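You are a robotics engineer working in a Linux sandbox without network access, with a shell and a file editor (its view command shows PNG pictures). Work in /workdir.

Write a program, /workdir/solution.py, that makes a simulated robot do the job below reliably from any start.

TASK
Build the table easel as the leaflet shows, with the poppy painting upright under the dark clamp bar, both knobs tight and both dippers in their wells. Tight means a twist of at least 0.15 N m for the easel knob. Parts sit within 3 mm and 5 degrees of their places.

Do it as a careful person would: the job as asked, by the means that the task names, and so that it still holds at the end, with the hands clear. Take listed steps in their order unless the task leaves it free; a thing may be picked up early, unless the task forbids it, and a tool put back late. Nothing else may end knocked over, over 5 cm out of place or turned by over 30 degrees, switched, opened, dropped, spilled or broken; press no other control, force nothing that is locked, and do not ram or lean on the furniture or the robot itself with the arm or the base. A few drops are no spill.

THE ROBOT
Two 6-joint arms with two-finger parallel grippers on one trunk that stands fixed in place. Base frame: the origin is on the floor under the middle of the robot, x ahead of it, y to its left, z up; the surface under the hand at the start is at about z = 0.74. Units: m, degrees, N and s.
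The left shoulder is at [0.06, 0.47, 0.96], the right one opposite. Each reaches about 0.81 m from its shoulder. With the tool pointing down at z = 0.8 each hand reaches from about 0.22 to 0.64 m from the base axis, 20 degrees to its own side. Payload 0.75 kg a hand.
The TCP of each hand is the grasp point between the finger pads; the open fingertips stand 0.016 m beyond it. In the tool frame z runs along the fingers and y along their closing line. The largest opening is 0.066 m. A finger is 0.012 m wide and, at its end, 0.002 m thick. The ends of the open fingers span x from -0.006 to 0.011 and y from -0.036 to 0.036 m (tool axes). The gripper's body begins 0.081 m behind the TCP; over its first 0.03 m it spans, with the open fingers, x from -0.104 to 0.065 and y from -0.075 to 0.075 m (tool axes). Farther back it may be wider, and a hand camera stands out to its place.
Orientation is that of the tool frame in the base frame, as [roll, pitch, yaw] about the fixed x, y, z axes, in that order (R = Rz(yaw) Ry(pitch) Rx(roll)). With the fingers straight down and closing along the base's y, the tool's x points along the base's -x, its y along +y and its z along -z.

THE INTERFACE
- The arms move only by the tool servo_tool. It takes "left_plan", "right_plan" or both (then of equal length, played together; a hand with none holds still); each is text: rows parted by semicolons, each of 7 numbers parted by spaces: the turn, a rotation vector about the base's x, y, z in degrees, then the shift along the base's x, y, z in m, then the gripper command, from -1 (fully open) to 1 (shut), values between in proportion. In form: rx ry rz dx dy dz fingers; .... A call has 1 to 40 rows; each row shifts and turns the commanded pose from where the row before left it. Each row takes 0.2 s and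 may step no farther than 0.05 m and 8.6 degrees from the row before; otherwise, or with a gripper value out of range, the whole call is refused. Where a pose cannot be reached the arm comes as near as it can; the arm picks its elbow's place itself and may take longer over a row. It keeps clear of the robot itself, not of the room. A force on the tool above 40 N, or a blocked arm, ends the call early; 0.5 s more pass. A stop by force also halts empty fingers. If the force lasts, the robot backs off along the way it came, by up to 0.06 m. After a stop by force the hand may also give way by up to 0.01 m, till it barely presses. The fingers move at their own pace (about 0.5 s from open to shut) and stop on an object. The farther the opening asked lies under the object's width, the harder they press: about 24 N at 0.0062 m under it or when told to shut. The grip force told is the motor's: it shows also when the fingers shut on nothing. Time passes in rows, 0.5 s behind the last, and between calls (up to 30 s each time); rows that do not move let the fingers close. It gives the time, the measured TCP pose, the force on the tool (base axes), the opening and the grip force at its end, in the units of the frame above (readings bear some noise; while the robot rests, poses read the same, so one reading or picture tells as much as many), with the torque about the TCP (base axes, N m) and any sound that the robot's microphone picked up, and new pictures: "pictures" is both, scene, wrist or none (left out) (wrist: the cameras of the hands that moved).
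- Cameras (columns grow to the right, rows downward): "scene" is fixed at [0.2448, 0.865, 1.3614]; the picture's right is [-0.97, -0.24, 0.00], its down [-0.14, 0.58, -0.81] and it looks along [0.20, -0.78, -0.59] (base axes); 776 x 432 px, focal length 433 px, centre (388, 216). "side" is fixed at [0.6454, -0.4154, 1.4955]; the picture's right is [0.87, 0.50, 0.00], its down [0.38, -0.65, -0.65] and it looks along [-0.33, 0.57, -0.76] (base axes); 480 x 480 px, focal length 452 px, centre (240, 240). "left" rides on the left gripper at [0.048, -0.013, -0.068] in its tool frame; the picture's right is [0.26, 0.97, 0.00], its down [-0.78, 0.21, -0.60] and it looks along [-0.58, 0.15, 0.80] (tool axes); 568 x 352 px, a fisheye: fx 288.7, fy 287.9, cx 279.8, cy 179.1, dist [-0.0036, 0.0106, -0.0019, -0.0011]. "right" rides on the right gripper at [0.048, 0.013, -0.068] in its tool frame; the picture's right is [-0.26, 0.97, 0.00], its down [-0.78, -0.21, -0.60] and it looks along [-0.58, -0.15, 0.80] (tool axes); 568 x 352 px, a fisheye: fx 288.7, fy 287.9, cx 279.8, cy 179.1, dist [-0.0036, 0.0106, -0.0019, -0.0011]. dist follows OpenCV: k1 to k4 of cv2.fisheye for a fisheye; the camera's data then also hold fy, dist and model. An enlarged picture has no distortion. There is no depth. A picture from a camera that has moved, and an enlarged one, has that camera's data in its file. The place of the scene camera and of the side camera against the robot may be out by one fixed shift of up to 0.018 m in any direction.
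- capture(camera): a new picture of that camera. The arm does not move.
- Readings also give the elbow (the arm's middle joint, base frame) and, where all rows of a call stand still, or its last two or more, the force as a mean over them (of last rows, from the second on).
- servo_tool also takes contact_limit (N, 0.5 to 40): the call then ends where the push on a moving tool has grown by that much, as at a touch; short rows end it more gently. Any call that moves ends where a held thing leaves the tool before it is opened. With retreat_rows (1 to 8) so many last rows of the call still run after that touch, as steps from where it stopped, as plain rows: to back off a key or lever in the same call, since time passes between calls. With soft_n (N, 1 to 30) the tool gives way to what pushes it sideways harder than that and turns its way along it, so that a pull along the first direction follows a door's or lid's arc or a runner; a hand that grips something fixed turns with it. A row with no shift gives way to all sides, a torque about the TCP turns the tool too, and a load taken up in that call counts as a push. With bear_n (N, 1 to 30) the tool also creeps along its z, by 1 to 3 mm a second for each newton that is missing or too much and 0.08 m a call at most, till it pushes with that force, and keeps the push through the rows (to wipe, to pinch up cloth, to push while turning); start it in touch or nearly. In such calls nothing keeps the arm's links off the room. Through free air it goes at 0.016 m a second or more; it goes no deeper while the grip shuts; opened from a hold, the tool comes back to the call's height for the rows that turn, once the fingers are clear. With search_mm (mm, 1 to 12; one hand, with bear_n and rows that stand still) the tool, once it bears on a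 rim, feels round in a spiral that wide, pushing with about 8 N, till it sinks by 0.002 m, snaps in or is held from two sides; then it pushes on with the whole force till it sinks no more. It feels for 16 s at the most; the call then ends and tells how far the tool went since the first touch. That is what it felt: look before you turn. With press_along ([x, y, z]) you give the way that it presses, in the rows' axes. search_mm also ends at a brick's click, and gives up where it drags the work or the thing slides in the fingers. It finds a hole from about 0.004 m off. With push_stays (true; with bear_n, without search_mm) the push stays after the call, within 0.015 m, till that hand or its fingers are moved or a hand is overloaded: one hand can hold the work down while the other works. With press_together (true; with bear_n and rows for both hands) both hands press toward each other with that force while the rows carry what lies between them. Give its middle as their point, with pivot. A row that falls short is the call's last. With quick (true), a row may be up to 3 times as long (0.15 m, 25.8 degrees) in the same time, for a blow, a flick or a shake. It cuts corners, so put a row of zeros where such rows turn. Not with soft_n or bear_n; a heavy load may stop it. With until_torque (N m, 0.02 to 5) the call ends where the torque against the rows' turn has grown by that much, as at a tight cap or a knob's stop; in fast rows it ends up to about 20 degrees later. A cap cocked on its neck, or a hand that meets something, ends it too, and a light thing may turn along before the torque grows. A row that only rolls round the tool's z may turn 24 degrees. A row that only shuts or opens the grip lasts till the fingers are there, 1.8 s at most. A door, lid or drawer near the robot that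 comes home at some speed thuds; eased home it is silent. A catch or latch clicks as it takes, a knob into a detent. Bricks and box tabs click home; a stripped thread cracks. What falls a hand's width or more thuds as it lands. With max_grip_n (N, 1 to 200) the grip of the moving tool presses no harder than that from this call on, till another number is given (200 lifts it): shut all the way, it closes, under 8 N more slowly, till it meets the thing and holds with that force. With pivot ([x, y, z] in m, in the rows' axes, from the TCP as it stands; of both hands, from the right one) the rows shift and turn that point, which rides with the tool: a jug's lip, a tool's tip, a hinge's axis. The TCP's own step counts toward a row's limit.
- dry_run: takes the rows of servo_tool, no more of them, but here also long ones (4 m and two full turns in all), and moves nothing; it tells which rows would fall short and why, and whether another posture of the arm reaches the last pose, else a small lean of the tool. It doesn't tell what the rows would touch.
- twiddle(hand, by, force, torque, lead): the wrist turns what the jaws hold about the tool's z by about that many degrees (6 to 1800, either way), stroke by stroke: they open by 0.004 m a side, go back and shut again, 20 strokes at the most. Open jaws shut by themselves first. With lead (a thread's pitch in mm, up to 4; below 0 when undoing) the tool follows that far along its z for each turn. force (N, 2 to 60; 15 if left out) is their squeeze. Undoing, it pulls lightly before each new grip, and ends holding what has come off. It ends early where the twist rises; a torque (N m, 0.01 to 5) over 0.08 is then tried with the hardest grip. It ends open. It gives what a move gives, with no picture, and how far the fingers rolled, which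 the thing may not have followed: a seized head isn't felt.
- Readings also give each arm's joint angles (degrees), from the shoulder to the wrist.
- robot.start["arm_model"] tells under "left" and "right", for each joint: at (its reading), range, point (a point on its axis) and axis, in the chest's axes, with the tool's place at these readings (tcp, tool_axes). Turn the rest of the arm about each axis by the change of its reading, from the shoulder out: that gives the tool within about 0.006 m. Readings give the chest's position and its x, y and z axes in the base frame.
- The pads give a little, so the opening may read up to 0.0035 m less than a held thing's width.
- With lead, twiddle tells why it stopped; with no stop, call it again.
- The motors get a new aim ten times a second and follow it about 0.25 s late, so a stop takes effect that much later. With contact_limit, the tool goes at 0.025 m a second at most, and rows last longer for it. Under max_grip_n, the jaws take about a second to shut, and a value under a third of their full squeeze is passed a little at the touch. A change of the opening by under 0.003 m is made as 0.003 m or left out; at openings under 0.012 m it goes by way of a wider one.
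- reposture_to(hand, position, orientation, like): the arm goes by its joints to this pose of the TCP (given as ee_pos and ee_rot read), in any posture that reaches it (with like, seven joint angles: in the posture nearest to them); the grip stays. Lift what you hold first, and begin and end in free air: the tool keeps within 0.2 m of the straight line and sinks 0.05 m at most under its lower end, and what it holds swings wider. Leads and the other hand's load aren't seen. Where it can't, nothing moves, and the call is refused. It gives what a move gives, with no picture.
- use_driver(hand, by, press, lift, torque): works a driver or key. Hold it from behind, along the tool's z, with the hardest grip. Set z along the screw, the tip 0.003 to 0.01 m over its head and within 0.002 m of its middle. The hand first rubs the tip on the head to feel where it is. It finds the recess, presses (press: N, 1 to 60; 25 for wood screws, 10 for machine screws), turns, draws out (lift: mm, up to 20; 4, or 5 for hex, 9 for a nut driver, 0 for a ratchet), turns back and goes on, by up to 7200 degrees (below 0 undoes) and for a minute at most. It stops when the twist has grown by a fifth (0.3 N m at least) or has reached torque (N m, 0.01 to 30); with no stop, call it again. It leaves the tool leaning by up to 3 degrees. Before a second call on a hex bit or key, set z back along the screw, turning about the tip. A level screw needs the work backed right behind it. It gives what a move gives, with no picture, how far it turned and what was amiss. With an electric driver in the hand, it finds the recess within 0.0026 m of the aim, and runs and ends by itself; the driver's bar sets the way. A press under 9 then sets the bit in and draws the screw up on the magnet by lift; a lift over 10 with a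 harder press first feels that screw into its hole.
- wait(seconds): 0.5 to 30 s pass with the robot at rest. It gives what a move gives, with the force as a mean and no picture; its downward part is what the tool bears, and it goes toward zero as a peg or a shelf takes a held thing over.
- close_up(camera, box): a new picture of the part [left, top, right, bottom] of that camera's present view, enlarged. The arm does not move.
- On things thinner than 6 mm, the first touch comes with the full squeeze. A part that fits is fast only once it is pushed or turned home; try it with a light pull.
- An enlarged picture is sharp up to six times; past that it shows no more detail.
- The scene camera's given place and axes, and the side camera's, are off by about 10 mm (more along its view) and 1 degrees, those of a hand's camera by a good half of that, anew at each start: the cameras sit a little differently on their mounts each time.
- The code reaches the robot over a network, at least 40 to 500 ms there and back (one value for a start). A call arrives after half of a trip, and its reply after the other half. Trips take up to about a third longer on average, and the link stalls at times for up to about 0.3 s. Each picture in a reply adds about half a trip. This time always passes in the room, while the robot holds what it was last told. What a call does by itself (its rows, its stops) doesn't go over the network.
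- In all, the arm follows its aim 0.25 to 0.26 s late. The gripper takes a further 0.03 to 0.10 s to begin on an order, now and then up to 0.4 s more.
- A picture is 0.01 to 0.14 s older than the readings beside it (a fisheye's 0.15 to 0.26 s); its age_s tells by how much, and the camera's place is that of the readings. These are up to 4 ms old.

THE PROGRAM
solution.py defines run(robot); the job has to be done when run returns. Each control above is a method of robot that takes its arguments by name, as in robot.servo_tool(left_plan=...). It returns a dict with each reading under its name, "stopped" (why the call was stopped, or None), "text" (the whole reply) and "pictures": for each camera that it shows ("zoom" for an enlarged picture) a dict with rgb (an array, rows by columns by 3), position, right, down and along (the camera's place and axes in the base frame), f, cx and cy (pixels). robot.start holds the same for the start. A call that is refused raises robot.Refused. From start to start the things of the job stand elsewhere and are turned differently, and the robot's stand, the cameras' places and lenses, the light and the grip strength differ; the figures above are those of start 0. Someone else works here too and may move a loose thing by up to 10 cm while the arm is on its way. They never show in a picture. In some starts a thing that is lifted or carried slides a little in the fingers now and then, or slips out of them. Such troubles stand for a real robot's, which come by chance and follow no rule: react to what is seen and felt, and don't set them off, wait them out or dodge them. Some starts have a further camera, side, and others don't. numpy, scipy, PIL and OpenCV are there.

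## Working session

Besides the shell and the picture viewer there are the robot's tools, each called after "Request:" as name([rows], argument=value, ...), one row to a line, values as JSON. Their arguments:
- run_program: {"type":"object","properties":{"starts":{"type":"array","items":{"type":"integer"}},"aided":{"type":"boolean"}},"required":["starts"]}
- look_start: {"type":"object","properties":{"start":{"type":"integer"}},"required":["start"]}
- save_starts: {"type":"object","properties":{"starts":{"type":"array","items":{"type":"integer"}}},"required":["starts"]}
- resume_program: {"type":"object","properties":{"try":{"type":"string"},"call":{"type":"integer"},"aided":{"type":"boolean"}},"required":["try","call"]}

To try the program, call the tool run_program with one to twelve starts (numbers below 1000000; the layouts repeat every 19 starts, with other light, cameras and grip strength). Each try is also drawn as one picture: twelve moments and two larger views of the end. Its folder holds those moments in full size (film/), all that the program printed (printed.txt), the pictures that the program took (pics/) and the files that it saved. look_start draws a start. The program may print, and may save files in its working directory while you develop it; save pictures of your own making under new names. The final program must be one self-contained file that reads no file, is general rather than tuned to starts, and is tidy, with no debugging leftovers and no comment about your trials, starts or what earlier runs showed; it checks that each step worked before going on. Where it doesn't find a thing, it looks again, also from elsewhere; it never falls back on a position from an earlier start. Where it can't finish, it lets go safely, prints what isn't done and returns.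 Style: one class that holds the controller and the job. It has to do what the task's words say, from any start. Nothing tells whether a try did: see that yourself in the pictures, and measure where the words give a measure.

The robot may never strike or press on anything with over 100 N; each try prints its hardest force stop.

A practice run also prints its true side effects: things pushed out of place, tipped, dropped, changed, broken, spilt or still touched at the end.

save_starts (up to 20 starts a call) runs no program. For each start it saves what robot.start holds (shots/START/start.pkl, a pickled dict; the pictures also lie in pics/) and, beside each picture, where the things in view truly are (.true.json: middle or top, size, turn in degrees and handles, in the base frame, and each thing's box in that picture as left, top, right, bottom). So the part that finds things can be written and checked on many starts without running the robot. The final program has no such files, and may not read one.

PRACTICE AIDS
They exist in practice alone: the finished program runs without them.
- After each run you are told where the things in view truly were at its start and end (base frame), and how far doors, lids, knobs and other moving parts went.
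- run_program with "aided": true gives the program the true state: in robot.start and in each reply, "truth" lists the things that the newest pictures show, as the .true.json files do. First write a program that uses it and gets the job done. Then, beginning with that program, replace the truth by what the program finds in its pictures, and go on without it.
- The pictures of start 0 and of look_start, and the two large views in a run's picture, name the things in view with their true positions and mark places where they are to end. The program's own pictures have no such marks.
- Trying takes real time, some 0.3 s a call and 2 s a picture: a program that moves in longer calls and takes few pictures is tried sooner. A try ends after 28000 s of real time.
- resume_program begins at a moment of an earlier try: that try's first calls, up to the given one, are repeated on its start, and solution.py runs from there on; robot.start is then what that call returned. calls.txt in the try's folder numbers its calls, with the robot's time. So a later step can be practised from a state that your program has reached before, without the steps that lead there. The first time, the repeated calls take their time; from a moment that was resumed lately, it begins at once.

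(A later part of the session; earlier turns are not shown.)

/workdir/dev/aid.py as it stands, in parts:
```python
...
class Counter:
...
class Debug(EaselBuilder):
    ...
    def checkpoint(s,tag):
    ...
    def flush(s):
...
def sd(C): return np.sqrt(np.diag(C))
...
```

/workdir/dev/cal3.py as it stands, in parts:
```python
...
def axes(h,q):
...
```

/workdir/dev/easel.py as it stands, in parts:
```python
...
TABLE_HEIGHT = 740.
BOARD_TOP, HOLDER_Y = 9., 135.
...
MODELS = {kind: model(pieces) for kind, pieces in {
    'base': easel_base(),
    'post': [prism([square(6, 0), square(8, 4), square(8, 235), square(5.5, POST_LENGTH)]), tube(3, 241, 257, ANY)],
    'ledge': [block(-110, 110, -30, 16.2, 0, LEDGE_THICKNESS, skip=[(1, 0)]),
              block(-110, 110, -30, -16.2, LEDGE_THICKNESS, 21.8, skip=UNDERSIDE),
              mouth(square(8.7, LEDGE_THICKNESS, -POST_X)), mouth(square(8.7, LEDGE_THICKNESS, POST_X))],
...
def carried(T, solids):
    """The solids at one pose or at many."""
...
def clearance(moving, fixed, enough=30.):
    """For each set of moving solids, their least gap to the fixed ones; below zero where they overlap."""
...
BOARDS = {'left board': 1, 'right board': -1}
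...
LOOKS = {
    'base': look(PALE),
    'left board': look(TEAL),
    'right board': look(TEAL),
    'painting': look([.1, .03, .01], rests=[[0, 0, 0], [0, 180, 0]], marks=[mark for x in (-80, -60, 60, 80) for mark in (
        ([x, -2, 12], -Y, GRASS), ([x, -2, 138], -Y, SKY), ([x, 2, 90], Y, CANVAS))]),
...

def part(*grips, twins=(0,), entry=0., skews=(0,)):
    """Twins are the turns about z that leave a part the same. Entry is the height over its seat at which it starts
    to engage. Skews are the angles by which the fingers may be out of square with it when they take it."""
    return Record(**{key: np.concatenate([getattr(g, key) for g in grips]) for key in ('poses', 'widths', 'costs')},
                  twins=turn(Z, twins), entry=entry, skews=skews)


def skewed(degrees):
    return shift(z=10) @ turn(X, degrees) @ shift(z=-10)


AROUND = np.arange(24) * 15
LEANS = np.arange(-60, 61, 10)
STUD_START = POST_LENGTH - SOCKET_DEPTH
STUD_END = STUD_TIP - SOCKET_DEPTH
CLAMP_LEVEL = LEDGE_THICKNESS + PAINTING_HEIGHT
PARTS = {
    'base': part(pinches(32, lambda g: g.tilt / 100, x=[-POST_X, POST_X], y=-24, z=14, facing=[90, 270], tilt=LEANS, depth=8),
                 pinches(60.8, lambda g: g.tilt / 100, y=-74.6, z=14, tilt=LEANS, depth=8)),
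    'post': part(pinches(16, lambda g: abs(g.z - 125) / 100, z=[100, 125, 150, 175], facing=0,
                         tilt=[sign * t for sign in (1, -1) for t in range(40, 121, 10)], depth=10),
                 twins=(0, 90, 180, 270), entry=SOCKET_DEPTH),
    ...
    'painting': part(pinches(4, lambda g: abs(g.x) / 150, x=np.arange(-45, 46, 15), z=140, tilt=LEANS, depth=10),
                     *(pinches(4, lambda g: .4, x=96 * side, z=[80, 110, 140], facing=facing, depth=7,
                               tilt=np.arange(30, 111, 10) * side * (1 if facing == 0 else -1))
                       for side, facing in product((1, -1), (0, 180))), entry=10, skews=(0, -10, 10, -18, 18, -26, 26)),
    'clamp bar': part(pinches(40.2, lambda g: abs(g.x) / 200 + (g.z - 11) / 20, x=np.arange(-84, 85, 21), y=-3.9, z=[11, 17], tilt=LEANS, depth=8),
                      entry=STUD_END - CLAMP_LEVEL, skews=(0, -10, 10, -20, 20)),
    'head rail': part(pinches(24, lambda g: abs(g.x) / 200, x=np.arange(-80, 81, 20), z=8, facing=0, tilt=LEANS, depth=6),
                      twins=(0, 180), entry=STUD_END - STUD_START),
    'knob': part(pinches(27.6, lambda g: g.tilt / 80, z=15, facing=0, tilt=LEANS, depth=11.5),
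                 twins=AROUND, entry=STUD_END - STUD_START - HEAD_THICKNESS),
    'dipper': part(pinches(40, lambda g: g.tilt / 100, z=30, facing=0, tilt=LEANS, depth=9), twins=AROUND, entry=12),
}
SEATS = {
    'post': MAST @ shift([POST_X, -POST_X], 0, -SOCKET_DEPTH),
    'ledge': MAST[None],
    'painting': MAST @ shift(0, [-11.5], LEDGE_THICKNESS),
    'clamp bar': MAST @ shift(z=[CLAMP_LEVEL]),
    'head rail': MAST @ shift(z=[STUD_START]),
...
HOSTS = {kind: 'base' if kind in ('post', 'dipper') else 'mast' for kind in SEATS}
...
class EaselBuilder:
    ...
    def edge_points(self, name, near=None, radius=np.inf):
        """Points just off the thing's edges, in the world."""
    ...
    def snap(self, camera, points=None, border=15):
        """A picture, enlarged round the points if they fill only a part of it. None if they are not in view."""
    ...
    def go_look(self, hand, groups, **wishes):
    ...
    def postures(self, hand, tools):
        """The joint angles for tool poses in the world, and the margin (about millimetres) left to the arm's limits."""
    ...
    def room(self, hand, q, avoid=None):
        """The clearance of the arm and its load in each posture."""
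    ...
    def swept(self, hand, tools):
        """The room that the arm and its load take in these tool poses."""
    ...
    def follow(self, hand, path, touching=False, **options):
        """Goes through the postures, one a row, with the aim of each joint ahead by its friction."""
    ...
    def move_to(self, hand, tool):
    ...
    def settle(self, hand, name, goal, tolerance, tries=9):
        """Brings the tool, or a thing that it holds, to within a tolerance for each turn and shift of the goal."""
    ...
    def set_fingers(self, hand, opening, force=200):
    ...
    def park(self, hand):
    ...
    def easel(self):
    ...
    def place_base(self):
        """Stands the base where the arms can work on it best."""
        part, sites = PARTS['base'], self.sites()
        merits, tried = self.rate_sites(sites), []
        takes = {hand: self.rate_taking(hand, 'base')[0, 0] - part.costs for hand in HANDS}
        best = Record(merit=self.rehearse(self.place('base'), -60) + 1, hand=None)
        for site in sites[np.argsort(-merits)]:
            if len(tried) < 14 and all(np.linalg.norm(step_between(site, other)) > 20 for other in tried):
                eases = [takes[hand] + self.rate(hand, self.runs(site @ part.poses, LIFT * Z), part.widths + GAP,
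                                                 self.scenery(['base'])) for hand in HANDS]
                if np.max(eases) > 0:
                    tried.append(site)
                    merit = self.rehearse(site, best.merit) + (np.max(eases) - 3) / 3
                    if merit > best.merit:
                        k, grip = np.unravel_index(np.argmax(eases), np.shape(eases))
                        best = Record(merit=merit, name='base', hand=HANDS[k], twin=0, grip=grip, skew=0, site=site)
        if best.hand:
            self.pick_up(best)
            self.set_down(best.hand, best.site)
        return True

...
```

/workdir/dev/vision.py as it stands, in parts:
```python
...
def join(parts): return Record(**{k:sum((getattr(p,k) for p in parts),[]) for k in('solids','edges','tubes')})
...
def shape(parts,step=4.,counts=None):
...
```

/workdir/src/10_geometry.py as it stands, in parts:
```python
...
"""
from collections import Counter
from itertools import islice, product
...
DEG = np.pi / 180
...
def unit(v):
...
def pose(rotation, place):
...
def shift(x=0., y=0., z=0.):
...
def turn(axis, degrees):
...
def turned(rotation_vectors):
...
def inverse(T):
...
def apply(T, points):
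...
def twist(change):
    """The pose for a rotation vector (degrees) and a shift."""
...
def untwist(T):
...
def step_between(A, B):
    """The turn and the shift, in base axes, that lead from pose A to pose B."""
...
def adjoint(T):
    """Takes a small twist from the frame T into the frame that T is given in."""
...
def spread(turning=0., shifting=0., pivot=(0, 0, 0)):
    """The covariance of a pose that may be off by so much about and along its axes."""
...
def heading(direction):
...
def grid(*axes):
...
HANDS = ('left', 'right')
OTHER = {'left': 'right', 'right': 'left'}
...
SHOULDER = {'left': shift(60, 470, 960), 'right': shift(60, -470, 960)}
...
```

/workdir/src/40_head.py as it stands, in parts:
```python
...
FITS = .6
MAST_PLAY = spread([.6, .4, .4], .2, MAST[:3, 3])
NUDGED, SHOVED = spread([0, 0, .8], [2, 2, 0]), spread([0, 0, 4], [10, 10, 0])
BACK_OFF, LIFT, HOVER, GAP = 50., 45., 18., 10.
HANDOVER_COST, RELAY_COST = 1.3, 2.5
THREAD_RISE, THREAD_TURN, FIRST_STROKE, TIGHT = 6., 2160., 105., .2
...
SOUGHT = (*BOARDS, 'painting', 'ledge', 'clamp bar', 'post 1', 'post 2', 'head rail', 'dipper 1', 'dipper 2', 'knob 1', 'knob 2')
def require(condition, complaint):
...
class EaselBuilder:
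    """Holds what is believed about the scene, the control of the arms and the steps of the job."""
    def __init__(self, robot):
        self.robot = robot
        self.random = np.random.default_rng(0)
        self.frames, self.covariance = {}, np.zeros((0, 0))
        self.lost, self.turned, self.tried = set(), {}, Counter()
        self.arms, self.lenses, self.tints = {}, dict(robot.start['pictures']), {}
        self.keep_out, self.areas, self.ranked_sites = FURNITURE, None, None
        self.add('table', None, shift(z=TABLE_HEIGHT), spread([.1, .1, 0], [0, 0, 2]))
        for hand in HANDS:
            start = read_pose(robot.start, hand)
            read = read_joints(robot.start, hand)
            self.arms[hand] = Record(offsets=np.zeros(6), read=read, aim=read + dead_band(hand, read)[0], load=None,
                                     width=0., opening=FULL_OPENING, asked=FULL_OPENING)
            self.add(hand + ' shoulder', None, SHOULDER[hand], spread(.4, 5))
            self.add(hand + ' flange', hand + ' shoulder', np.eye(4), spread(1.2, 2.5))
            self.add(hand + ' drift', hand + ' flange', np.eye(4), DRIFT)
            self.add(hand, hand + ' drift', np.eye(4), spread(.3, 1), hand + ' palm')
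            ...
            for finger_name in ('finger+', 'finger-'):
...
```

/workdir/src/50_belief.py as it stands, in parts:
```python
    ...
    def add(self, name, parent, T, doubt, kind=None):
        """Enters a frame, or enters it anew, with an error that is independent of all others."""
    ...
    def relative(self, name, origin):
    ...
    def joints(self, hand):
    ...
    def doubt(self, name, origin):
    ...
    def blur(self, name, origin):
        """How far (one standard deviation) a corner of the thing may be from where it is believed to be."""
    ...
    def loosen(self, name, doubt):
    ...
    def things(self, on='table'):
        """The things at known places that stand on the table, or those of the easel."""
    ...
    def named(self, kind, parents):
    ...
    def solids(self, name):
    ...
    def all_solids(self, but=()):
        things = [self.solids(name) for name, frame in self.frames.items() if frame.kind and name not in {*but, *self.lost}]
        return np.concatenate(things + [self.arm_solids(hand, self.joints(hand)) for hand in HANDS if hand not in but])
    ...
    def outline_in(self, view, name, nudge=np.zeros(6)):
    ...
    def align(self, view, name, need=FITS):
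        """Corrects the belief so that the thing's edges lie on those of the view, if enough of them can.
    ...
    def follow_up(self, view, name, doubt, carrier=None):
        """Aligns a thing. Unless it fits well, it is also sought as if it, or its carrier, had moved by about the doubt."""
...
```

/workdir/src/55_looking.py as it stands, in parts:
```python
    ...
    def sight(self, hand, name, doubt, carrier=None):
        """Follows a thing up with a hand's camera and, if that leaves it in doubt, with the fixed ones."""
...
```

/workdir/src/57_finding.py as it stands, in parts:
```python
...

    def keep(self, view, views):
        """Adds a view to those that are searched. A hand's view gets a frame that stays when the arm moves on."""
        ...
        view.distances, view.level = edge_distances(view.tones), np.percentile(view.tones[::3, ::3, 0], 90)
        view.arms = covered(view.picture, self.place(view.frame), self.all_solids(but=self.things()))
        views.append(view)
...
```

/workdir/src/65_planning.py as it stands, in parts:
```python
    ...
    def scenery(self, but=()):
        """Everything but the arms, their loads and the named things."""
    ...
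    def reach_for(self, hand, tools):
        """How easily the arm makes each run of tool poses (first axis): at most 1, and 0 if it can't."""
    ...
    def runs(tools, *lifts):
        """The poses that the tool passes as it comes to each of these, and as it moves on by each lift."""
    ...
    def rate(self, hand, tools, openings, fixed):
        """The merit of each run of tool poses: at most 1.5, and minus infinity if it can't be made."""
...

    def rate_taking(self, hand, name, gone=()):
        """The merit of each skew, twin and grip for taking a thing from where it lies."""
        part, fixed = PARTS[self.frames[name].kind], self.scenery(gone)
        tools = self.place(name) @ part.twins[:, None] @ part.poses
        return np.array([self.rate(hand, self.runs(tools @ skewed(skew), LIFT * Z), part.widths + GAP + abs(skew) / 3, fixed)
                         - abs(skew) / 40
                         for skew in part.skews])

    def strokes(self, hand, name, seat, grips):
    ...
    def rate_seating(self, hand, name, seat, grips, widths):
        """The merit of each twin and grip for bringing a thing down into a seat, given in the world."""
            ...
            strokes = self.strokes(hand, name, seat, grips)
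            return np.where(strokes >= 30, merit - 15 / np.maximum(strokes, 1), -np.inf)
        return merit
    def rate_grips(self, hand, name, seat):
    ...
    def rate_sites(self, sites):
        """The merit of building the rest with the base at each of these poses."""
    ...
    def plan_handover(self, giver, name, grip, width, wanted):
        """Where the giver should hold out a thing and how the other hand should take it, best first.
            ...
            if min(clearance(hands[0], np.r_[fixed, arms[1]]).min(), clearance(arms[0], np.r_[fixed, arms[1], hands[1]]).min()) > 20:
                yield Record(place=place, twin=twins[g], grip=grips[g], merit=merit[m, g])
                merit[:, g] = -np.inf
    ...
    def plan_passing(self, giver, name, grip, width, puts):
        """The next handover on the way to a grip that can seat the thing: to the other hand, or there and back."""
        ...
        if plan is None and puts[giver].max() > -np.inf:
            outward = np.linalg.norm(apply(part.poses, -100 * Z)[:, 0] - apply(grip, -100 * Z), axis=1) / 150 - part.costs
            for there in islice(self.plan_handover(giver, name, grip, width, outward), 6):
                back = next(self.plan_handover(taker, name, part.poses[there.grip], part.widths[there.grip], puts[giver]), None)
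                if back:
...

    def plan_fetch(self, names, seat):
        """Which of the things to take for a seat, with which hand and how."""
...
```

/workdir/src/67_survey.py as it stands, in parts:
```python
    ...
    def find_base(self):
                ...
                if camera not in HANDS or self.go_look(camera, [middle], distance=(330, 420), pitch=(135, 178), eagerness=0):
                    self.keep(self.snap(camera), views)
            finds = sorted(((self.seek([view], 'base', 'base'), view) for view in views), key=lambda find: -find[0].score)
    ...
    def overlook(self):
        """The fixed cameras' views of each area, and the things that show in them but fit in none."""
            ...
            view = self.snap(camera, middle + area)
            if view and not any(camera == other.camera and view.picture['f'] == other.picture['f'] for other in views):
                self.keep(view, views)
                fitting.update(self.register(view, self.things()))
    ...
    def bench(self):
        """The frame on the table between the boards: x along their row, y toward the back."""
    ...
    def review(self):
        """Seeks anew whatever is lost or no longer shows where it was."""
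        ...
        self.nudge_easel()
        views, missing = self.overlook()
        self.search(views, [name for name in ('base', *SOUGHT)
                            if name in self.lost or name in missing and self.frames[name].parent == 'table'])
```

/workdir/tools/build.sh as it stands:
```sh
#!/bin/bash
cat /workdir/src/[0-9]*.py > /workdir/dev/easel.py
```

```bash
cd /workdir
python3 - <<'E'
def sub(f,a,b,n=1):
    f='/workdir/src/'+f
    s=open(f).read(); assert s.count(a)>=1,(f,a); assert n==0 or s.count(a)==n,(f,a,s.count(a)); open(f,'w').write(s.replace(a,b))
sub('10_geometry.py','import Counter','import defaultdict')
sub('40_head.py','Counter()','defaultdict(list)')
sub('40_head.py','self.ranked_sites','self.site')
sub('67_survey.py',"""            if view and not any(camera == other.camera and view.picture['f'] == other.picture['f'] for other in views):
""","""            if view and not any(all(view.picture[key] == other.picture[key] for key in ('f', 'cx', 'cy')) for other in views):
""")
sub('67_survey.py','''        views, missing = self.overlook()
        self.search(views, [name for name in ('base', *SOUGHT)
                            if name in self.lost or name in missing and self.frames[name].parent == 'table'])
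''','''        views, missing = self.overlook()
        seats = {name: self.frames[name].T for name in self.lost if self.frames[name].parent != 'table'}
        self.search(views, [name for name in ('base', *SOUGHT)
                            if name in self.lost or name in missing and self.frames[name].parent == 'table'])
        for name in self.lost & set(seats):
            self.seat_part(name, seats[name])
''')
sub('50_belief.py',"if frame.kind and name not in {*but, *self.lost}]","if frame.kind and name not in but]")
sub('57_finding.py',"self.all_solids(but=self.things())","self.all_solids(but=[*self.things(), *self.lost])")
f='35_parts.py'
sub(f,'''def part(*grips, twins=(0,), entry=0., skews=(0,)):
    """Twins are the turns about z that leave a part the same. Entry is the height over its seat at which it starts
    to engage. Skews are the angles by which the fingers may be out of square with it when they take it."""''',
'''def part(*grips, twins=(0,), entry=0., engaged=25., skews=(0,)):
    """Twins are the turns about z that leave a part the same. Entry is the height over its seat at which it starts to
    go in; from engaged on it may be let go. Skews are the angles by which the fingers may be out of square with it."""''')
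sub(f,"entry=entry, skews=skews)\n","entry=entry, engaged=engaged, skews=skews)\n")
sub(f,'''def skewed(degrees):
    return shift(z=10) @ turn(X, degrees) @ shift(z=-10)
''','''def skewed(degrees):
    return shift(z=10) @ turn(X, degrees) @ shift(z=-10)


def tails(tools):
    """A point behind each tool pose, by which grips are told apart."""
    return tools[..., :3, 3] - 100 * tools[..., :3, 2]
''')
sub(f,"z=[80, 110, 140]","z=[65, 90, 115]")
sub(f,"(0, 180))), entry=10, skews","(0, 180))),\n                     entry=10, engaged=5, skews")
sub(f,"twins=(0, 180), entry=STUD_END - STUD_START)","twins=(0, 180), entry=STUD_END - STUD_START, engaged=14)")
sub(f,"twins=AROUND, entry=12)","twins=AROUND, entry=12, engaged=8)")
f='65_planning.py'
sub(f,'''    def rate_taking(self, hand, name, gone=()):
        """The merit of each skew, twin and grip for taking a thing from where it lies."""
        part, fixed = PARTS[self.frames[name].kind], self.scenery(gone)
        tools = self.place(name) @ part.twins[:, None] @ part.poses
        return np.array([self.rate(hand, self.runs(tools @ skewed(skew), LIFT * Z), part.widths + GAP + abs(skew) / 3, fixed)
                         - abs(skew) / 40
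                         for skew in part.skews])
''','''    def rate_taking(self, hand, name, gone=(), place=None):
        """The merit of each skew, twin and grip for taking a thing up. Ways that were tried before count less."""
        kind, place = self.frames[name].kind, self.place(name) if place is None else place
        part, fixed = PARTS[kind], np.r_[self.scenery([name, *gone]), carried(place, MODELS[kind].solids)]
        tools = place @ part.twins[:, None] @ part.poses
        worn = sum(.6 * np.exp(-np.linalg.norm(tails(tools) - tail, axis=-1) / 50) for tail in self.tried[name, hand])
        return np.array([self.rate(hand, self.runs(tools @ skewed(skew), LIFT * Z), part.widths + GAP + abs(skew) / 3, fixed)
                         - abs(skew) / 40 - worn for skew in part.skews])
''')
sub(f,"np.where(strokes >= 30, merit - 15 / np.maximum(strokes, 1), -np.inf)","np.where(strokes >= FIRST_STROKE, merit - 40 / np.maximum(strokes, 1), -np.inf)")
sub(f,"np.linalg.norm(apply(part.poses, -100 * Z)[:, 0] - apply(grip, -100 * Z), axis=1)","np.linalg.norm(tails(part.poses) - tails(grip), axis=1)")
s=open('/workdir/src/'+f).read()
i=s.index("    def plan_fetch(")
s=s[:i]+'''    def plan_standing(self, hand, name, grip, width, tilts):
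        """Free poses on the boards and the table in which the hand can leave a thing, and the merit of each."""
        body, fixed, count = MODELS[self.frames[name].kind], self.scenery([name]), 200
        stances = tilts[self.random.integers(len(tilts), size=count)] @ shift(*-body.middle)
        x, y, yaw = self.random.uniform([-1, -1, 0], [1, 1, 360], (count, 3)).T
        stances = shift(z=-carried(stances, body.solids)[..., 2].min((1, 2))) @ turn(Z, yaw) @ stances
        places = np.concatenate([self.place(board) @ shift(100 * x, 135 * y, BOARD_TOP) @ stances for board in BOARDS]
                                + [self.bench() @ shift(150 * x, 135 * y) @ stances])
        places = places[clearance(carried(shift(z=12) @ places, body.solids), fixed) > 9]
        eases = self.rate(hand, self.runs(places @ grip, LIFT * Z), width + GAP, fixed)
        return places[eases > .5], eases[eases > .5]

    def plan_relay(self, giver, name, grip, width, puts):
        """Where to stand a thing so that it can be taken anew with a grip that can seat it."""
        kind = self.frames[name].kind
        part, relays = PARTS[kind], []
        places, eases = self.plan_standing(giver, name, grip, width, LOOKS[kind].rests[0] @ part.twins)
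        if kind == 'painting' or not len(places):
            return None
        tools = self.runs(places[:, None, None] @ part.twins[::len(part.twins) // 12 + 1, None] @ part.poses)[::2]
        hopes = eases + np.max([(self.merit(self.reach_for(hand, tools), 1) + puts[hand]).max((1, 2)) for hand in HANDS], 0)
        for k in np.argsort(-hopes)[:6]:
            again = max((self.rate_taking(hand, name, place=places[k]) + puts[hand]).max() for hand in HANDS)
            relays.append(Record(place=places[k], merit=again + eases[k] - 3))
        best = max(relays, key=lambda relay: relay.merit)
        return best if best.merit > -np.inf else None

    def plan_fetch(self, names, seat):
        """Which of the things to take for a seat, with which hand and how."""
        part, options = PARTS[self.frames[names[0]].kind], []
        puts = {hand: self.rate_grips(hand, names[0], seat) for hand in HANDS}
        for name, hand in product(names, HANDS):
            takes = self.rate_taking(hand, name) + self.random.uniform(0, .1, len(part.costs))
            for g in np.flatnonzero(takes.max((0, 1)) > -np.inf):
                skew, twin = np.unravel_index(np.argmax(takes[..., g]), takes.shape[:2])
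                options.append(Record(name=name, hand=hand, skew=part.skews[skew], grip=part.twins[twin] @ part.poses[g],
                                      width=part.widths[g], ease=takes[skew, twin, g] - part.costs[g] / 2,
                                      merit=takes[skew, twin, g] + puts[hand][g]))
        best, unlike = max(options, key=lambda option: option.merit, default=None), []
        if best is None or max(merits.max() for merits in puts.values()) == -np.inf:
            return None
        while options and len(unlike) < 8:
            gaps = [min([200] + [np.linalg.norm(tails(option.grip) - tails(other.grip)) for other in unlike]) for option in options]
            unlike.append(options.pop(np.argmax([option.ease + gap / 200 for option, gap in zip(options, gaps)])))
        for detour, cost, count in ((self.plan_passing, HANDOVER_COST, 8), (self.plan_relay, RELAY_COST, 3)):
            for option in unlike[:count] if best.merit < 3 - 2 * cost else ():
                plan = detour(option.hand, option.name, option.grip, option.width, puts)
                option.merit = max(option.merit, option.ease + plan.merit - .5 - cost if plan else -np.inf)
            best = max(unlike + [best], key=lambda option: option.merit)
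        return best if best.merit > -np.inf else None

'''
s=s.replace('''                yield Record(place=place, twin=twins[g], grip=grips[g], merit=merit[m, g])''',
'''                yield Record(name=name, hand=taker, skew=0, grip=tools[2, twins[g], grips[g]], width=part.widths[grips[g]],
                             place=place, merit=merit[m, g])''')
s=s.replace("self.plan_handover(taker, name, part.poses[there.grip], part.widths[there.grip], puts[giver])","self.plan_handover(taker, name, there.grip, there.width, puts[giver])")
open('/workdir/src/'+f,'w').write(s)
E
cat > src/70_handling.py <<'E'
    # ------------------------------------------------------------ handling

    def play_in_hand(self, name, turning, shifting):
        """A doubt about the fingertips of the hand that holds a thing, as a doubt of the thing."""
        A = adjoint(inverse(self.frames[name].T))
        return A @ spread(turning, shifting, (3, 0, 8)) @ A.T

    def check_hold(self, hand):
        arm = self.arms[hand]
        if arm.load and arm.opening < max(arm.width - 8, 1):
            name, arm.load = arm.load, None
            self.add(name, 'table', shift(z=-TABLE_HEIGHT), SHOVED)
            self.lost.add(name)
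            require(False, f'the {name} slipped out of the fingers')

    def check_load(self, hand, slack=1.):
        """Looks how the load sits in the fingers now."""
        name = self.arms[hand].load
        self.loosen(name, self.play_in_hand(name, np.multiply([.7, 4, .7], slack), np.multiply([4, .2, 4], slack)))
        return self.sight(hand, name, self.play_in_hand(name, [4, 20, 4], [10, 1, 10]))

    def close_on(self, plan):
        """Shuts the fingers. They centre the thing and square it, unless they are much skewed against it;
        along the pads it stays where it was."""
        hand, name, arm, skew = plan.hand, plan.name, self.arms[plan.hand], abs(plan.skew)
        off = untwist(self.relative(name, hand) @ plan.grip) * [0, 1, 0, 1, 0, 1]
        self.set_fingers(hand, 0)
        if not max(plan.width - 5, 1) < arm.opening < plan.width + 5 + skew / 3:
            self.set_fingers(hand, plan.width + GAP + skew / 3)
            self.back_off(hand)
            self.lost.update([] if self.frames[name].parent in HANDS else [name])
            require(False, f'the fingers missed the {name}')
        arm.load, arm.width = name, plan.width
        left = np.sign(plan.skew) * np.clip(np.arctan2(arm.opening - plan.width + 1, 16) / DEG, 0, skew)
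        self.add(name, hand, twist(off) @ inverse(plan.grip @ skewed(left)), np.zeros((6, 6)))
        self.loosen(name, self.play_in_hand(name, [1.5 + min(skew / 4, 3), 2, 1.5 + skew / 8], [1.5, .5, 1.5]))

    def release(self, hand):
        arm = self.arms[hand]
        arm.load = None
        self.set_fingers(hand, arm.width + GAP)

    def back_off(self, hand):
        self.glide(hand, self.place(hand) @ shift(z=-BACK_OFF), 6)

    def approach(self, hand, name, tool, opening):
        """Brings the open fingers round a thing and makes sure on the way that it still is where it was seen."""
        planned, built_in = self.place(name), name in self.things('base')
        self.tried[name, hand].append(tails(planned @ tool))
        self.set_fingers(hand, opening)
        self.move_to(hand, planned @ tool @ shift(z=-BACK_OFF))
        for back, tolerance in ((20, [1, 1, 1, 2, 1.5, 4]), (0, [.8, .8, .8, 1.5, 1, 1.5])):
            self.loosen(name, spread([.2, .2, .5], [1, 1, .3]))
            if not self.sight(hand, name, *((SHOVED, 'base') if built_in else (spread([3, 3, 5], [8, 8, 3]),))):
                self.lost.update([] if self.frames[name].parent in HANDS else [name])
                self.glide(hand, planned @ tool @ shift(z=-BACK_OFF))
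                require(False, f'the {name} is not where it was seen')
            if back and np.linalg.norm(((self.place(name) - planned) @ tool)[:3, 3]) > 10:
                self.move_to(hand, self.place(name) @ tool @ shift(z=-BACK_OFF))
            self.settle(hand, hand, self.place(name) @ tool @ shift(z=-back), tolerance, 5)

    def grasp(self, plan):
        self.approach(plan.hand, plan.name, plan.grip @ skewed(plan.skew), plan.width + GAP + abs(plan.skew) / 3)
        self.close_on(plan)

    def pick_up(self, plan):
        self.park(OTHER[plan.hand])
        self.grasp(plan)
        self.glide(plan.hand, shift(z=LIFT) @ self.place(plan.hand), 4)
        self.check_load(plan.hand)

    def hand_over(self, giver, plan):
        self.park(plan.hand)
        self.move_to(giver, plan.place @ self.relative(giver, plan.name))
        self.check_load(giver)
        self.grasp(plan)
        self.release(giver)
        self.back_off(giver)
        self.park(giver)
        self.check_load(plan.hand)

    def set_down(self, hand, place):
        """Stands the load on the table or a board."""
        name = self.arms[hand].load
        self.park(OTHER[hand])
        self.move_to(hand, shift(z=LIFT) @ place @ self.relative(hand, name))
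        self.check_load(hand)
        self.settle(hand, name, shift(z=12) @ place, [1, 1, 1, 2, 2, 3])
        self.glide(hand, shift(z=-4) @ place @ self.relative(hand, name), 3, touching=True)
        self.add(name, 'table', inverse(self.place('table')) @ place, spread(.5, 3) if name != 'base' else spread([.1, .1, 2], [3, 3, .2]))
        self.release(hand)
        self.back_off(hand)
        if not self.sight(hand, name, SHOVED):
            self.lost.add(name)
            require(False, f'the {name} does not stand where it was put')

    def bring(self, kind, seat):
        """Fetches a part, unless a hand has it already, and changes the grip till it can seat the part."""
        for _ in range(5):
            target = self.place('base') @ seat
            if not self.named(kind, HANDS):
                require(self.named(kind, ['table']), f'the {kind} was not found')
                plan = self.plan_fetch(self.named(kind, ['table']), target)
                require(plan, f'no grip can bring the {kind} to its place')
                self.pick_up(plan)
            name = self.named(kind, HANDS)[0]
            hand = self.frames[name].parent
            grip, width = self.relative(hand, name), self.arms[hand].width
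            merit = self.rate_seating(hand, name, target, grip[None], np.array([width]))
            if merit.max() > -np.inf:
                self.relabel(name, inverse(PARTS[kind].twins[np.argmax(merit)]))
                return hand, name
            puts = {either: self.rate_grips(either, name, target) for either in HANDS}
            passing = self.plan_passing(hand, name, grip, width, puts)
            if passing:
                self.hand_over(hand, passing)
            else:
                relay = self.plan_relay(hand, name, grip, width, puts)
                require(relay, f'the grip on the {name} cannot be changed for one that seats it')
                self.set_down(hand, relay.place)
        require(False, f'the {kind} never came into a grip that seats it')

E
cat > src/80_fitting.py <<'E'
    # ------------------------------------------------------------ fitting a part

    def nudge_easel(self):
        """Allows for what a touch may have done to the easel."""
        self.loosen('base', NUDGED)
        self.loosen('mast', MAST_PLAY / 2)

    def inspect(self, hand, name, spot, doubt, across=None, avoid=None, reach=130):
        """Looks with a free hand at a part and at the easel round a spot. Tells whether both were made out."""
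        around = {other: self.edge_points(other, spot, reach) for other in self.things('base') if other != name}
        around = sorted((other for other in around if len(around[other]) > 10), key=lambda other: -len(around[other]))[:3] or ['base']
        groups = [self.edge_points(name, spot, reach), *(self.edge_points(other, spot, reach) for other in around)]
        if not self.go_look(hand, [np.concatenate(groups[1:]), groups[0]], across=across, avoid=avoid):
            return False
        view = self.snap(hand, np.concatenate(groups))
        return bool(view and self.sight_easel(view, around) and self.follow_up(view, name, doubt))

    def sight_easel(self, view, names):
        """Aligns parts of the easel; if none fits, the easel is sought farther off."""
        names = sorted(names, key=lambda name: -len(self.outline_in(view, name).uv))
        found = self.follow_up(view, names[0], SHOVED, 'base')
        return any([found] + [(self.align(view, name) or 0) >= FITS for name in names[1:]])

    def crosswise(self, hand):
        return unit(self.place(hand + ' camera')[:3, 2] * [1, 1, 0])

    def over_seat(self, name, seat, height):
        return self.place(HOSTS[self.frames[name].kind]) @ seat @ shift(z=height)

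    def error_at(self, name, seat):
        """How far a part is from a seat, in the seat's axes."""
        return untwist(inverse(self.over_seat(name, seat, 0)) @ self.place(name))

    def slide(self, hand, name, seat, height, pace=3.):
        """Moves the load along its seat's axis."""
        self.glide(hand, self.over_seat(name, seat, height) @ self.relative(hand, name), pace, touching=True)

    def line_up(self, hand, name, seat):
        """Brings the load over its seat and measures, from several sides, how the two lie to each other."""
        kind, watcher = self.frames[name].kind, OTHER[hand]
        entry = PARTS[kind].entry
        for _ in range(2):
            hover = self.over_seat(name, seat, entry + HOVER) @ self.relative(hand, name)
            if np.linalg.norm(step_between(self.place(hand), hover)) > 12:
                self.move_to(hand, hover)
            self.check_load(hand)
        tools = self.over_seat(name, seat, np.linspace(entry + HOVER, 0, 4)) @ self.relative(hand, name)
        avoid = self.swept(hand, np.r_[tools, tools[-1:] @ shift(z=-BACK_OFF)])
        spot, seen = self.over_seat(name, seat, entry)[:3, 3], 0
        for look in range(6):
            seen += self.inspect(watcher, name, spot, self.play_in_hand(name, [4, 8, 4], [5, 2, 5]),
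                                 self.crosswise(watcher) if look else None, avoid)
            if seen >= 2 and np.diag(self.doubt(name, HOSTS[kind]))[3:5].max() < 1.2 ** 2:
                break
        require(seen, f'the {name} and its place could not be seen together')

    def lower(self, hand, name, seat):
        """Lowers the load along its seat's axis. If it catches before it is well in, it is raised again."""
        part, rest = PARTS[self.frames[name].kind], self.rest_height(name)
        self.settle(hand, name, self.over_seat(name, seat, part.entry + 8), [1.5, 1.5, 1.5, 2, 2, 4])
        self.check_load(hand, .3)
        require(self.settle(hand, name, self.over_seat(name, seat, part.entry + 6), [.8, .8, .5, .8, .8, 3]),
                f'the {name} could not be lined up')
        heights = [height for height in part.entry - np.r_[3, 10, 19, 28, 38, 60:300:35] if height > rest + 3] + [rest - 1]
        for k, height in enumerate(heights):
            self.slide(hand, name, seat, height)
            if k in (1, 4) or height == heights[-1]:
                self.check_load(hand, .5)
            error = self.error_at(name, seat @ shift(z=height))
            if error[5] > 8 or np.abs(error[:2]).max() > 5:
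                break
        if height == heights[-1] or self.error_at(name, seat)[5] < part.engaged:
            self.press_home(hand, name, seat)
        if self.error_at(name, seat)[5] > part.engaged:
            self.slide(hand, name, seat, part.entry + HOVER, 4)
            require(False, f'the {name} caught on its way down')

    def rest_height(self, name):
        """The height over its seat down to which a part goes without being turned."""
        return THREAD_RISE * max(1 - self.turned.get(name, 0) / THREAD_TURN, 0) if self.frames[name].kind == 'knob' else 0.

    def press_home(self, hand, name, seat):
        rest = self.rest_height(name)
        for press in (3, 6, 9):
            height = self.error_at(name, seat)[5]
            if press < 9 or height > rest + 1.5:
                self.slide(hand, name, seat, max(rest, height - 3) - press, 2)

    def seat_part(self, name, seat, rise=0.):
        """Enters a part as one of the easel, free only in the ways that its seat leaves it."""
        kind = self.frames[name].kind
        self.add(name, 'base' if kind == 'dipper' else 'mast', seat @ shift(z=rise),
                 spread(.25 if kind == 'post' else [.7, .5, .5], [3 if kind == 'painting' else .4, .5, 2]))
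        self.lost.discard(name)

    def let_go(self, hand, name, seat):
        """Leaves a part in its seat. It may stay as high as it was, or slide down."""
        self.glide(hand, self.place(hand), touching=True)
        rise = max(self.error_at(name, seat)[5], 0) / 2
        self.seat_part(name, seat, rise)
        self.loosen(name, spread(0, rise * Z))
        self.release(hand)

    def withdraw(self, hand):
        self.back_off(hand)
        self.nudge_easel()
        self.park(hand)

    def insert(self, hand, name, seat):
        self.turned.pop(name, None)
        self.park(OTHER[hand])
        self.line_up(hand, name, seat)
        self.lower(hand, name, seat)
        (self.start_knob if self.frames[name].kind == 'knob' else self.let_go)(hand, name, seat)
        self.withdraw(hand)

    def check_seated(self, name, seat):
        """Measures a part that was let go, and tells whether it sits in its seat."""
        spot, seen = self.solids(name).mean((0, 1)), 0
        near, far = sorted(HANDS, key=lambda hand: np.linalg.norm(self.place(hand + ' camera')[:3, 3] - spot))
        for look, hand in enumerate((near, near, near, far, far)):
            seen += self.inspect(hand, name, spot, spread([3, 3, 2], [3, 3, 8]), self.crosswise(hand) if look else None, reach=170)
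            off = np.abs(untwist(inverse(seat) @ self.frames[name].T)) * [1, 1, len(PARTS[self.frames[name].kind].twins) < 6, 1, 1, 1]
            if seen and np.all(off + np.sqrt(np.diag(self.doubt(name, self.frames[name].parent))) < TOLERANCE - .5):
                break
        self.lost.update([] if seen else [name])
        require(seen, f'the {name} could not be seen in its place')
        return np.all(off < TOLERANCE - .2)

    def refit(self, name, seat):
        """Takes hold again of a part that doesn't sit right. It is pressed home, or lifted out if it is beside its seat."""
        plan = self.plan_fetch([name], self.place('base') @ seat)
        require(plan, f'the {name} does not sit right and cannot be reached')
        self.park(OTHER[plan.hand])
        beside = np.abs(self.error_at(name, seat)[3:5]).max() > 2.5
        self.grasp(plan)
        if beside and plan.width != PARTS['post'].widths[0]:
            self.slide(plan.hand, name, seat, PARTS[self.frames[name].kind].entry + HOVER)
        else:
            self.press_home(plan.hand, name, seat)
            self.let_go(plan.hand, name, seat)
            self.withdraw(plan.hand)

    # ------------------------------------------------------------ the knobs

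    def swing(self, hand, seat, grip, start, end, press=0.):
        """Turns the tool about the stud, from one angle to another."""
        angles = np.linspace(start, end, int(abs(end - start) / 7) + 2)
        tools = self.place('mast') @ seat @ shift(z=-press) @ turn(Z, angles) @ grip
        return self.follow(hand, self.postures(hand, tools)[0], touching=press > 0)

    def start_knob(self, hand, name, seat):
        """Gives the knob its first turn, pressed onto the stud, and lets it go."""
        grip = self.relative(hand, name)
        stroke = max(self.strokes(hand, name, self.place('mast') @ seat, grip[None])[0, 0], FIRST_STROKE)
        self.swing(hand, seat @ shift(z=THREAD_RISE), grip, 0, -stroke, 3)
        self.turned[name] = stroke
        self.seat_part(name, seat, self.rest_height(name))
        self.release(hand)
        self.swing(hand, self.frames[name].T, grip, -stroke, 0)

    def regrip_knob(self, hand, name, grip, angle):
        """Turns the open fingers back to the start of the stroke and shuts them on the knob."""
        arm = self.arms[hand]
        self.swing(hand, self.frames[name].T, grip, angle, 0)
        self.loosen('base', NUDGED / 4)
        if self.follow_up(self.snap(hand), name, SHOVED / 3, 'base'):
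            self.settle(hand, hand, self.place(name) @ grip, [1.5, 1.5, 3, 1.2, 1.2, 1.5], 3)
        self.set_fingers(hand, 0)
        return arm.opening > arm.width - 3

    def tighten(self, name, seat):
        """Screws a knob down stroke by stroke. Near the end of the thread it goes in small steps and feels the twist."""
        self.seat_part(name, seat, self.rest_height(name))
        plan = self.plan_strokes(name, self.place('mast') @ seat)
        require(plan, f'no hand can turn the {name}')
        hand, angle, free, firm, limit = plan.hand, plan.middle, [.1], [], self.turned[name] + 1.5 * THREAD_TURN
        self.park(OTHER[hand])
        self.arms[hand].width = PARTS['knob'].widths[0]
        self.approach(hand, name, turn(Z, angle) @ plan.grip, self.arms[hand].width + GAP)
        while len(firm) < 2 and self.turned[name] < limit:
            held, angle, felt = self.regrip_knob(hand, name, plan.grip, angle), 0, []
            while held and angle > -plan.stroke and len(firm) < 2 and sum(twist > TIGHT / 2 for twist in felt) < 5:
                step = min(max(THREAD_TURN - 150 - self.turned[name], 8), plan.stroke + angle)
                self.swing(hand, self.frames[name].T, plan.grip, angle, angle - step, 1)
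                angle, self.turned[name] = angle - step, self.turned[name] + step
                total = self.place('mast')[:3, :3] @ seat[:3, 2] @ self.reply[hand + '_ft_torque']
                felt.append(total - np.median(free))
                if step > 8:
                    free.append(total)
                elif felt[-1] > TIGHT:
                    firm.append(felt[-1])
            self.trace(name, felt, free)
            self.seat_part(name, seat, self.rest_height(name))
            self.release(hand)
            if not held:
                break
        self.swing(hand, self.frames[name].T, plan.grip, angle, plan.middle)
        self.withdraw(hand)
        require(len(firm) >= 2, f'the {name} did not get tight')

E
cat > src/90_job.py <<'E'
    # ------------------------------------------------------------ the steps

    def sites(self):
        """Poses for the base between the boards, as near to the robot as the table allows."""
        front = np.concatenate([self.solids(board) for board in BOARDS])[..., 0].min()
        ahead, aside, yaw = grid([-25, 15, 60], np.arange(-45, 46, 15), np.arange(0, 360, 15))
        sites = shift(0, self.bench()[1, 3] + aside, self.place('table')[2, 3]) @ turn(Z, yaw)
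        sites = shift(front + ahead - carried(sites, MODELS['base'].solids)[..., 0].min((1, 2))) @ sites
        return sites[self.vacant(sites)]

    def vacant(self, sites):
        return clearance(carried(sites @ shift(z=12), MODELS['base'].solids), self.scenery(['base'])) > 9

    def order(self):
        """The seats in the leaflet's order. Of a pair, the one farther from the hand that is likely to come is first."""
        for kind, seats in SEATS.items():
            away = (self.place('base') @ seats)[:, :3, 3] - SHOULDER['right' if kind == 'dipper' else 'left'][:3, 3]
            yield from ((kind, seats[index]) for index in np.argsort(-np.linalg.norm(away, axis=1)))

    def rehearse(self, site, to_beat):
        """Plans the whole build with the base at a site, on a copy of the belief, and gives its merit."""
        real, total = (self.frames, self.covariance), 0.
        self.frames, self.covariance = {name: Record(**vars(frame)) for name, frame in real[0].items()}, real[1].copy()
        self.add('base', 'table', inverse(self.place('table')) @ site, NUDGED)
        for kind, seat in self.order():
            names = self.named(kind, ['table'])
            plan = self.plan_fetch(names, site @ seat)
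            name, total = (plan.name, total + plan.merit - 3) if plan else (names[0], total - 20)
            self.seat_part(name, seat)
            if kind == 'knob':
                strokes = self.plan_strokes(name, site @ seat)
                total += min(strokes.merit + .5, 0) if strokes else -20
            if total < to_beat:
                break
        self.frames, self.covariance = real
        return total

    def plan_carrying(self, site):
        """How the base is best taken up to be stood at a site, or None."""
        part, fixed = PARTS['base'], self.scenery(['base'])
        merits = np.array([self.rate_taking(hand, 'base')[0, 0] - part.costs
                           + self.rate(hand, self.runs(site @ part.poses, LIFT * Z), part.widths + GAP, fixed) for hand in HANDS])
        k, g = np.unravel_index(np.argmax(merits), merits.shape)
        if merits[k, g] > -np.inf and self.vacant(site[None])[0]:
            return Record(name='base', hand=HANDS[k], skew=0, grip=part.poses[g], width=part.widths[g], merit=merits[k, g])

    def choose_site(self):
        """Where the arms can work on the easel best. More sites are tried while none allows every step."""
        sites, tried = self.sites(), []
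        best, chosen = self.rehearse(self.place('base'), -60) + 1, self.place('base')
        for site in sites[np.argsort(-self.rate_sites(sites))]:
            if len(tried) < (14 if best > -18 else 40) and all(np.linalg.norm(step_between(site, other)) > 20 for other in tried):
                carrying = self.plan_carrying(site)
                if carrying:
                    tried.append(site)
                    merit = self.rehearse(site, best) + (carrying.merit - 3) / 3
                    best, chosen = (merit, site) if merit > best else (best, chosen)
        return chosen

    def place_base(self):
        """Stands the base at the best site."""
        def arrived():
            return np.all(np.abs(untwist(inverse(self.site) @ self.place('base'))) < [4, 4, 5, 15, 15, 8])

        require(not self.lost, f'not found: {", ".join(self.lost)}')
        if not self.named('base', HANDS):
            if self.site is None or not arrived() and not self.plan_carrying(self.site):
                self.site = self.choose_site()
            if arrived():
                return
            self.pick_up(self.plan_carrying(self.site))
        self.set_down(self.frames['base'].parent, self.site)
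        require(arrived(), 'the base does not stand at its site')

    def fit(self, kind, seat):
        """Puts a part into one of its seats, going on from wherever an earlier attempt has left it."""
        name = next((name for name in self.named(kind, ['base', 'mast']) if np.linalg.norm(self.error_at(name, seat)[3:5]) < 30), None)
        if name is None:
            hand, name = self.bring(kind, seat)
            self.insert(hand, name, seat)
        if kind == 'knob':
            self.tighten(name, seat)
        if not self.check_seated(name, seat):
            if kind != 'knob':
                self.refit(name, seat)
            require(False, f'the {name} did not sit right')

    def clear(self, hand):
        """Lays down whatever the hand still holds, and parks it."""
        arm = self.arms[hand]
        if arm.load:
            tilt = pose(self.place(arm.load)[:3, :3], np.zeros(3))
            places, eases = self.plan_standing(hand, arm.load, self.relative(hand, arm.load), arm.width, tilt[None])
            require(len(places), f'there is no free place for the {arm.load}')
            self.set_down(hand, places[np.argmax(eases)])
        require(self.park(hand), f'the {hand} arm found no clear way back')

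    def persist(self, step, *arguments, attempts=8):
        """Tries a step till it works, and looks the table over after each setback."""
        for attempt in range(attempts):
            try:
                if attempt and step not in (self.survey, self.clear):
                    self.review()
                step(*arguments)
                return True
            except (RuntimeError, self.robot.Refused) as setback:
                print('Setback:', setback)
        return False

    def steps(self):
        yield 'finding the parts', self.survey, ()
        yield 'standing the base', self.place_base, ()
        for kind, seat in list(self.order()):
            yield f'fitting the {kind}', self.fit, (kind, seat)

    def build(self):
        undone = next((what for what, step, arguments in self.steps() if not self.persist(step, *arguments)), None)
        for hand in HANDS:
            self.persist(self.clear, hand, attempts=3)
        print(f'Not done: {undone}, and the steps after it.' if undone else 'The easel is built.')


def run(robot):
    EaselBuilder(robot).build()
E
python3 - <<'E'
def sub(f,a,b,n=1):
    f='/workdir/src/'+f
    s=open(f).read(); assert s.count(a)>=1,(f,a); assert n==0 or s.count(a)==n,(f,a,s.count(a)); open(f,'w').write(s.replace(a,b))
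sub('40_head.py','HANDOVER_COST, RELAY','TOLERANCE = np.array([5, 5, 5, 3, 3, 3])\nHANDOVER_COST, RELAY')
sub('80_fitting.py',"if beside and plan.width != PARTS['post'].widths[0]:","if beside and self.frames[name].kind in ('painting', 'dipper'):")
E
cat > dev/logged.py <<'E'
from aid import *
import traceback
class Logged(Debug):
    def say(s,*a): print('[%d]'%s.robot.n,*a,flush=True)
    record=None
    def view(s,camera,picture):
        if s.record is not None: s.record.append((camera,picture,{k:v for k,v in s.reply.items() if k not in('pictures','truth')}))
        return super().view(camera,picture)
    def survey(s):
        s.record=[]; super().survey()
        pickle.dump(dict(start=s.robot.start,views=s.record),open('views.pk','wb')); s.record=None
        s.say('things',' | '.join('%s %.0f %.0f %.0f %.0f'%(n,*apply(s.place(n),MODELS[s.frames[n].kind].middle),heading(s.place(n)[:3,2 if 'post' in n else 0])) for n in s.things()),'LOST',s.lost)
    def seek(s,views,name,kind):
        f=super().seek(views,name,kind); s.found=f; return f
    def relocate(s,views,name):
        r=super().relocate(views,name); f=s.found
        if r: s.say('   found',name,'%.2f'%f.score,'askew'*f.askew,np.round(apply(f.T,MODELS[s.frames[name].kind].middle)),'up',np.round(f.T[2,:3],2),'yaw %.0f'%heading(f.T[:3,2 if 'post' in name else 0]),len(views))
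        return r
    def register(s,view,names):
        r=super().register(view,names)
        if not r: s.say('   unregistered',view.camera,view.n)
        return r
    def search(s,views,names):
        s.say('search',names if len(names)<12 else 'all'); super().search(views,names); s.say('searched; lost',s.lost)
    def choose_site(s):
        s.rehearsing=True; s.merits=[]; t=time.process_time(); r=super().choose_site(); s.rehearsing=False
        s.say('site',r[:2,3].round(),'%.0f'%heading(r[:3,0]),np.round(s.merits,1).tolist(),'cpu %.0f'%(time.process_time()-t)); return r
    rehearsing=False
    def rehearse(s,site,to_beat):
        r=super().rehearse(site,to_beat); s.merits.append(r); return r
    def pick_up(s,plan):
        s.say('pick',plan.name,plan.hand,'skew',plan.skew,'merit %.2f'%plan.merit,plan.grip[:3,3].round(),plan.grip[:3,2])
        return super().pick_up(plan)
    def close_on(s,plan):
        off=untwist(s.relative(plan.name,plan.hand)@plan.grip); super().close_on(plan); s.grip=plan.grip; s.say('  closed',off,'%.1f'%s.arms[plan.hand].opening)
    def relabel(s,name,twin):
        super().relabel(name,twin); s.grip=inverse(twin)@s.grip
    def check_load(s,hand,*a):
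        r=super().check_load(hand,*a); n=s.arms[hand].load; s.say('  load',r,untwist(s.relative(n,hand)@s.grip).round(1),'blur %.1f'%s.blur(n,hand),'%.1f'%s.arms[hand].opening); return r
    def glide(s,hand,goal,*a,**k):
        n=s.robot.n; r=super().glide(hand,goal,*a,**k)
        if n==s.robot.n: s.say('      glide refused',hand,step_between(s.place(hand),goal))
        return r
    def travel(s,hand,goal):
        r=super().travel(hand,goal)
        if not r: s.say('      no travel',hand,s.joints(hand).round(),goal.round(),s.room(hand,np.array([s.joints(hand),goal])).round())
        return r
    def trace(s,name,felt,free):
        if len(felt)>1 or not felt or len(free)<4: s.say('   stroke',s.turned[name],np.round(felt,2).tolist(),'%.2f'%np.median(free),[round(a.opening,1) for a in s.arms.values()])
    def plan_strokes(s,name,seat):
        p=super().plan_strokes(name,seat)
        if not s.rehearsing and p: s.say('  strokes',p.hand,p.stroke,'lean %.0f'%np.degrees(np.arccos(-p.grip[2,2])),'%.2f'%p.merit,s.turned[name])
        return p
    def hand_over(s,giver,plan): s.say('handover',giver,plan.grip[:3,3].round(),plan.grip[:3,2]); return super().hand_over(giver,plan)
    def set_down(s,hand,place): s.say('set down',place[:3,3].round(),'%.0f'%heading(place[:3,0])); return super().set_down(hand,place)
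    def refit(s,name,seat): s.say('refit',name); return super().refit(name,seat)
    def inspect(s,hand,name,*a,**k):
        r=super().inspect(hand,name,*a,**k); s.say('  inspect',r,sd(s.doubt(name,HOSTS[s.frames[name].kind]))); return r
    def slide(s,hand,name,seat,height,*a):
        super().slide(hand,name,seat,height,*a); s.say('      slid %.0f'%height,s.error_at(name,seat@shift(z=height)).round(1),s.reply[hand+'_force'])
    def lower(s,hand,name,seat):
        try: return super().lower(hand,name,seat)
        finally: s.say('  lowered',s.error_at(name,seat).round(1),s.reply[hand+'_force'])
    def check_seated(s,name,seat):
        r=super().check_seated(name,seat); s.say('  seated',r,untwist(inverse(seat)@s.frames[name].T).round(1)); return r
    def go(s,first=0,last=99):
        try:
            for i,(what,step,args) in enumerate(s.steps()):
                if first<=i<=last:
                    s.say('STEP',i,what); ok=s.persist(step,*args,attempts=s.attempts); s.checkpoint('s%d'%i)
                    if not ok: print('NOT DONE',what); break
            else: print('ALL DONE')
            for h in HANDS: s.persist(s.clear,h,attempts=2)
        except Exception: traceback.print_exc(file=sys.stdout)
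        s.flush()
        print('\n'*700)
    attempts=5
E
sed -i 's/self.keep(/self.retain(/; s/def keep(self/def retain(self/' src/*.py; grep -n "keep(" src/*.py
tools/build.sh; cd dev; python3 -m pyflakes easel.py 2>&1 | head; python3 -c "import logged"
cat > ../solution.py <<'E'
import sys; sys.path.insert(0,'/workdir/dev')
from logged import *
def run(robot):
    Logged(robot).go(0,1)
E
cat > ../tools/brief.sh <<'E'
#!/bin/bash
# brief.sh RUN start... : condensed log
r=$1; shift
for k in "$@"; do echo "--- $k"; grep -E "${P:-STEP|pick|lowered|seated|etback|!!|handover|set down|search|strokes|Error|DONE|refit|site|no travel|refused}" /workdir/runs/${r}_start$k/printed.txt | sed -E "s/'//g; s/ +/ /g; s/\(the readings.*//" | cut -c1-${W:-150} | uniq | head -n ${N:-60}; done
E
```

```text
python3.13: No module named pyflakes
```

```bash
cd /workdir; sed -i 's/go(0,1)/go(0,2)/' solution.py
```

```text
(no output)
```

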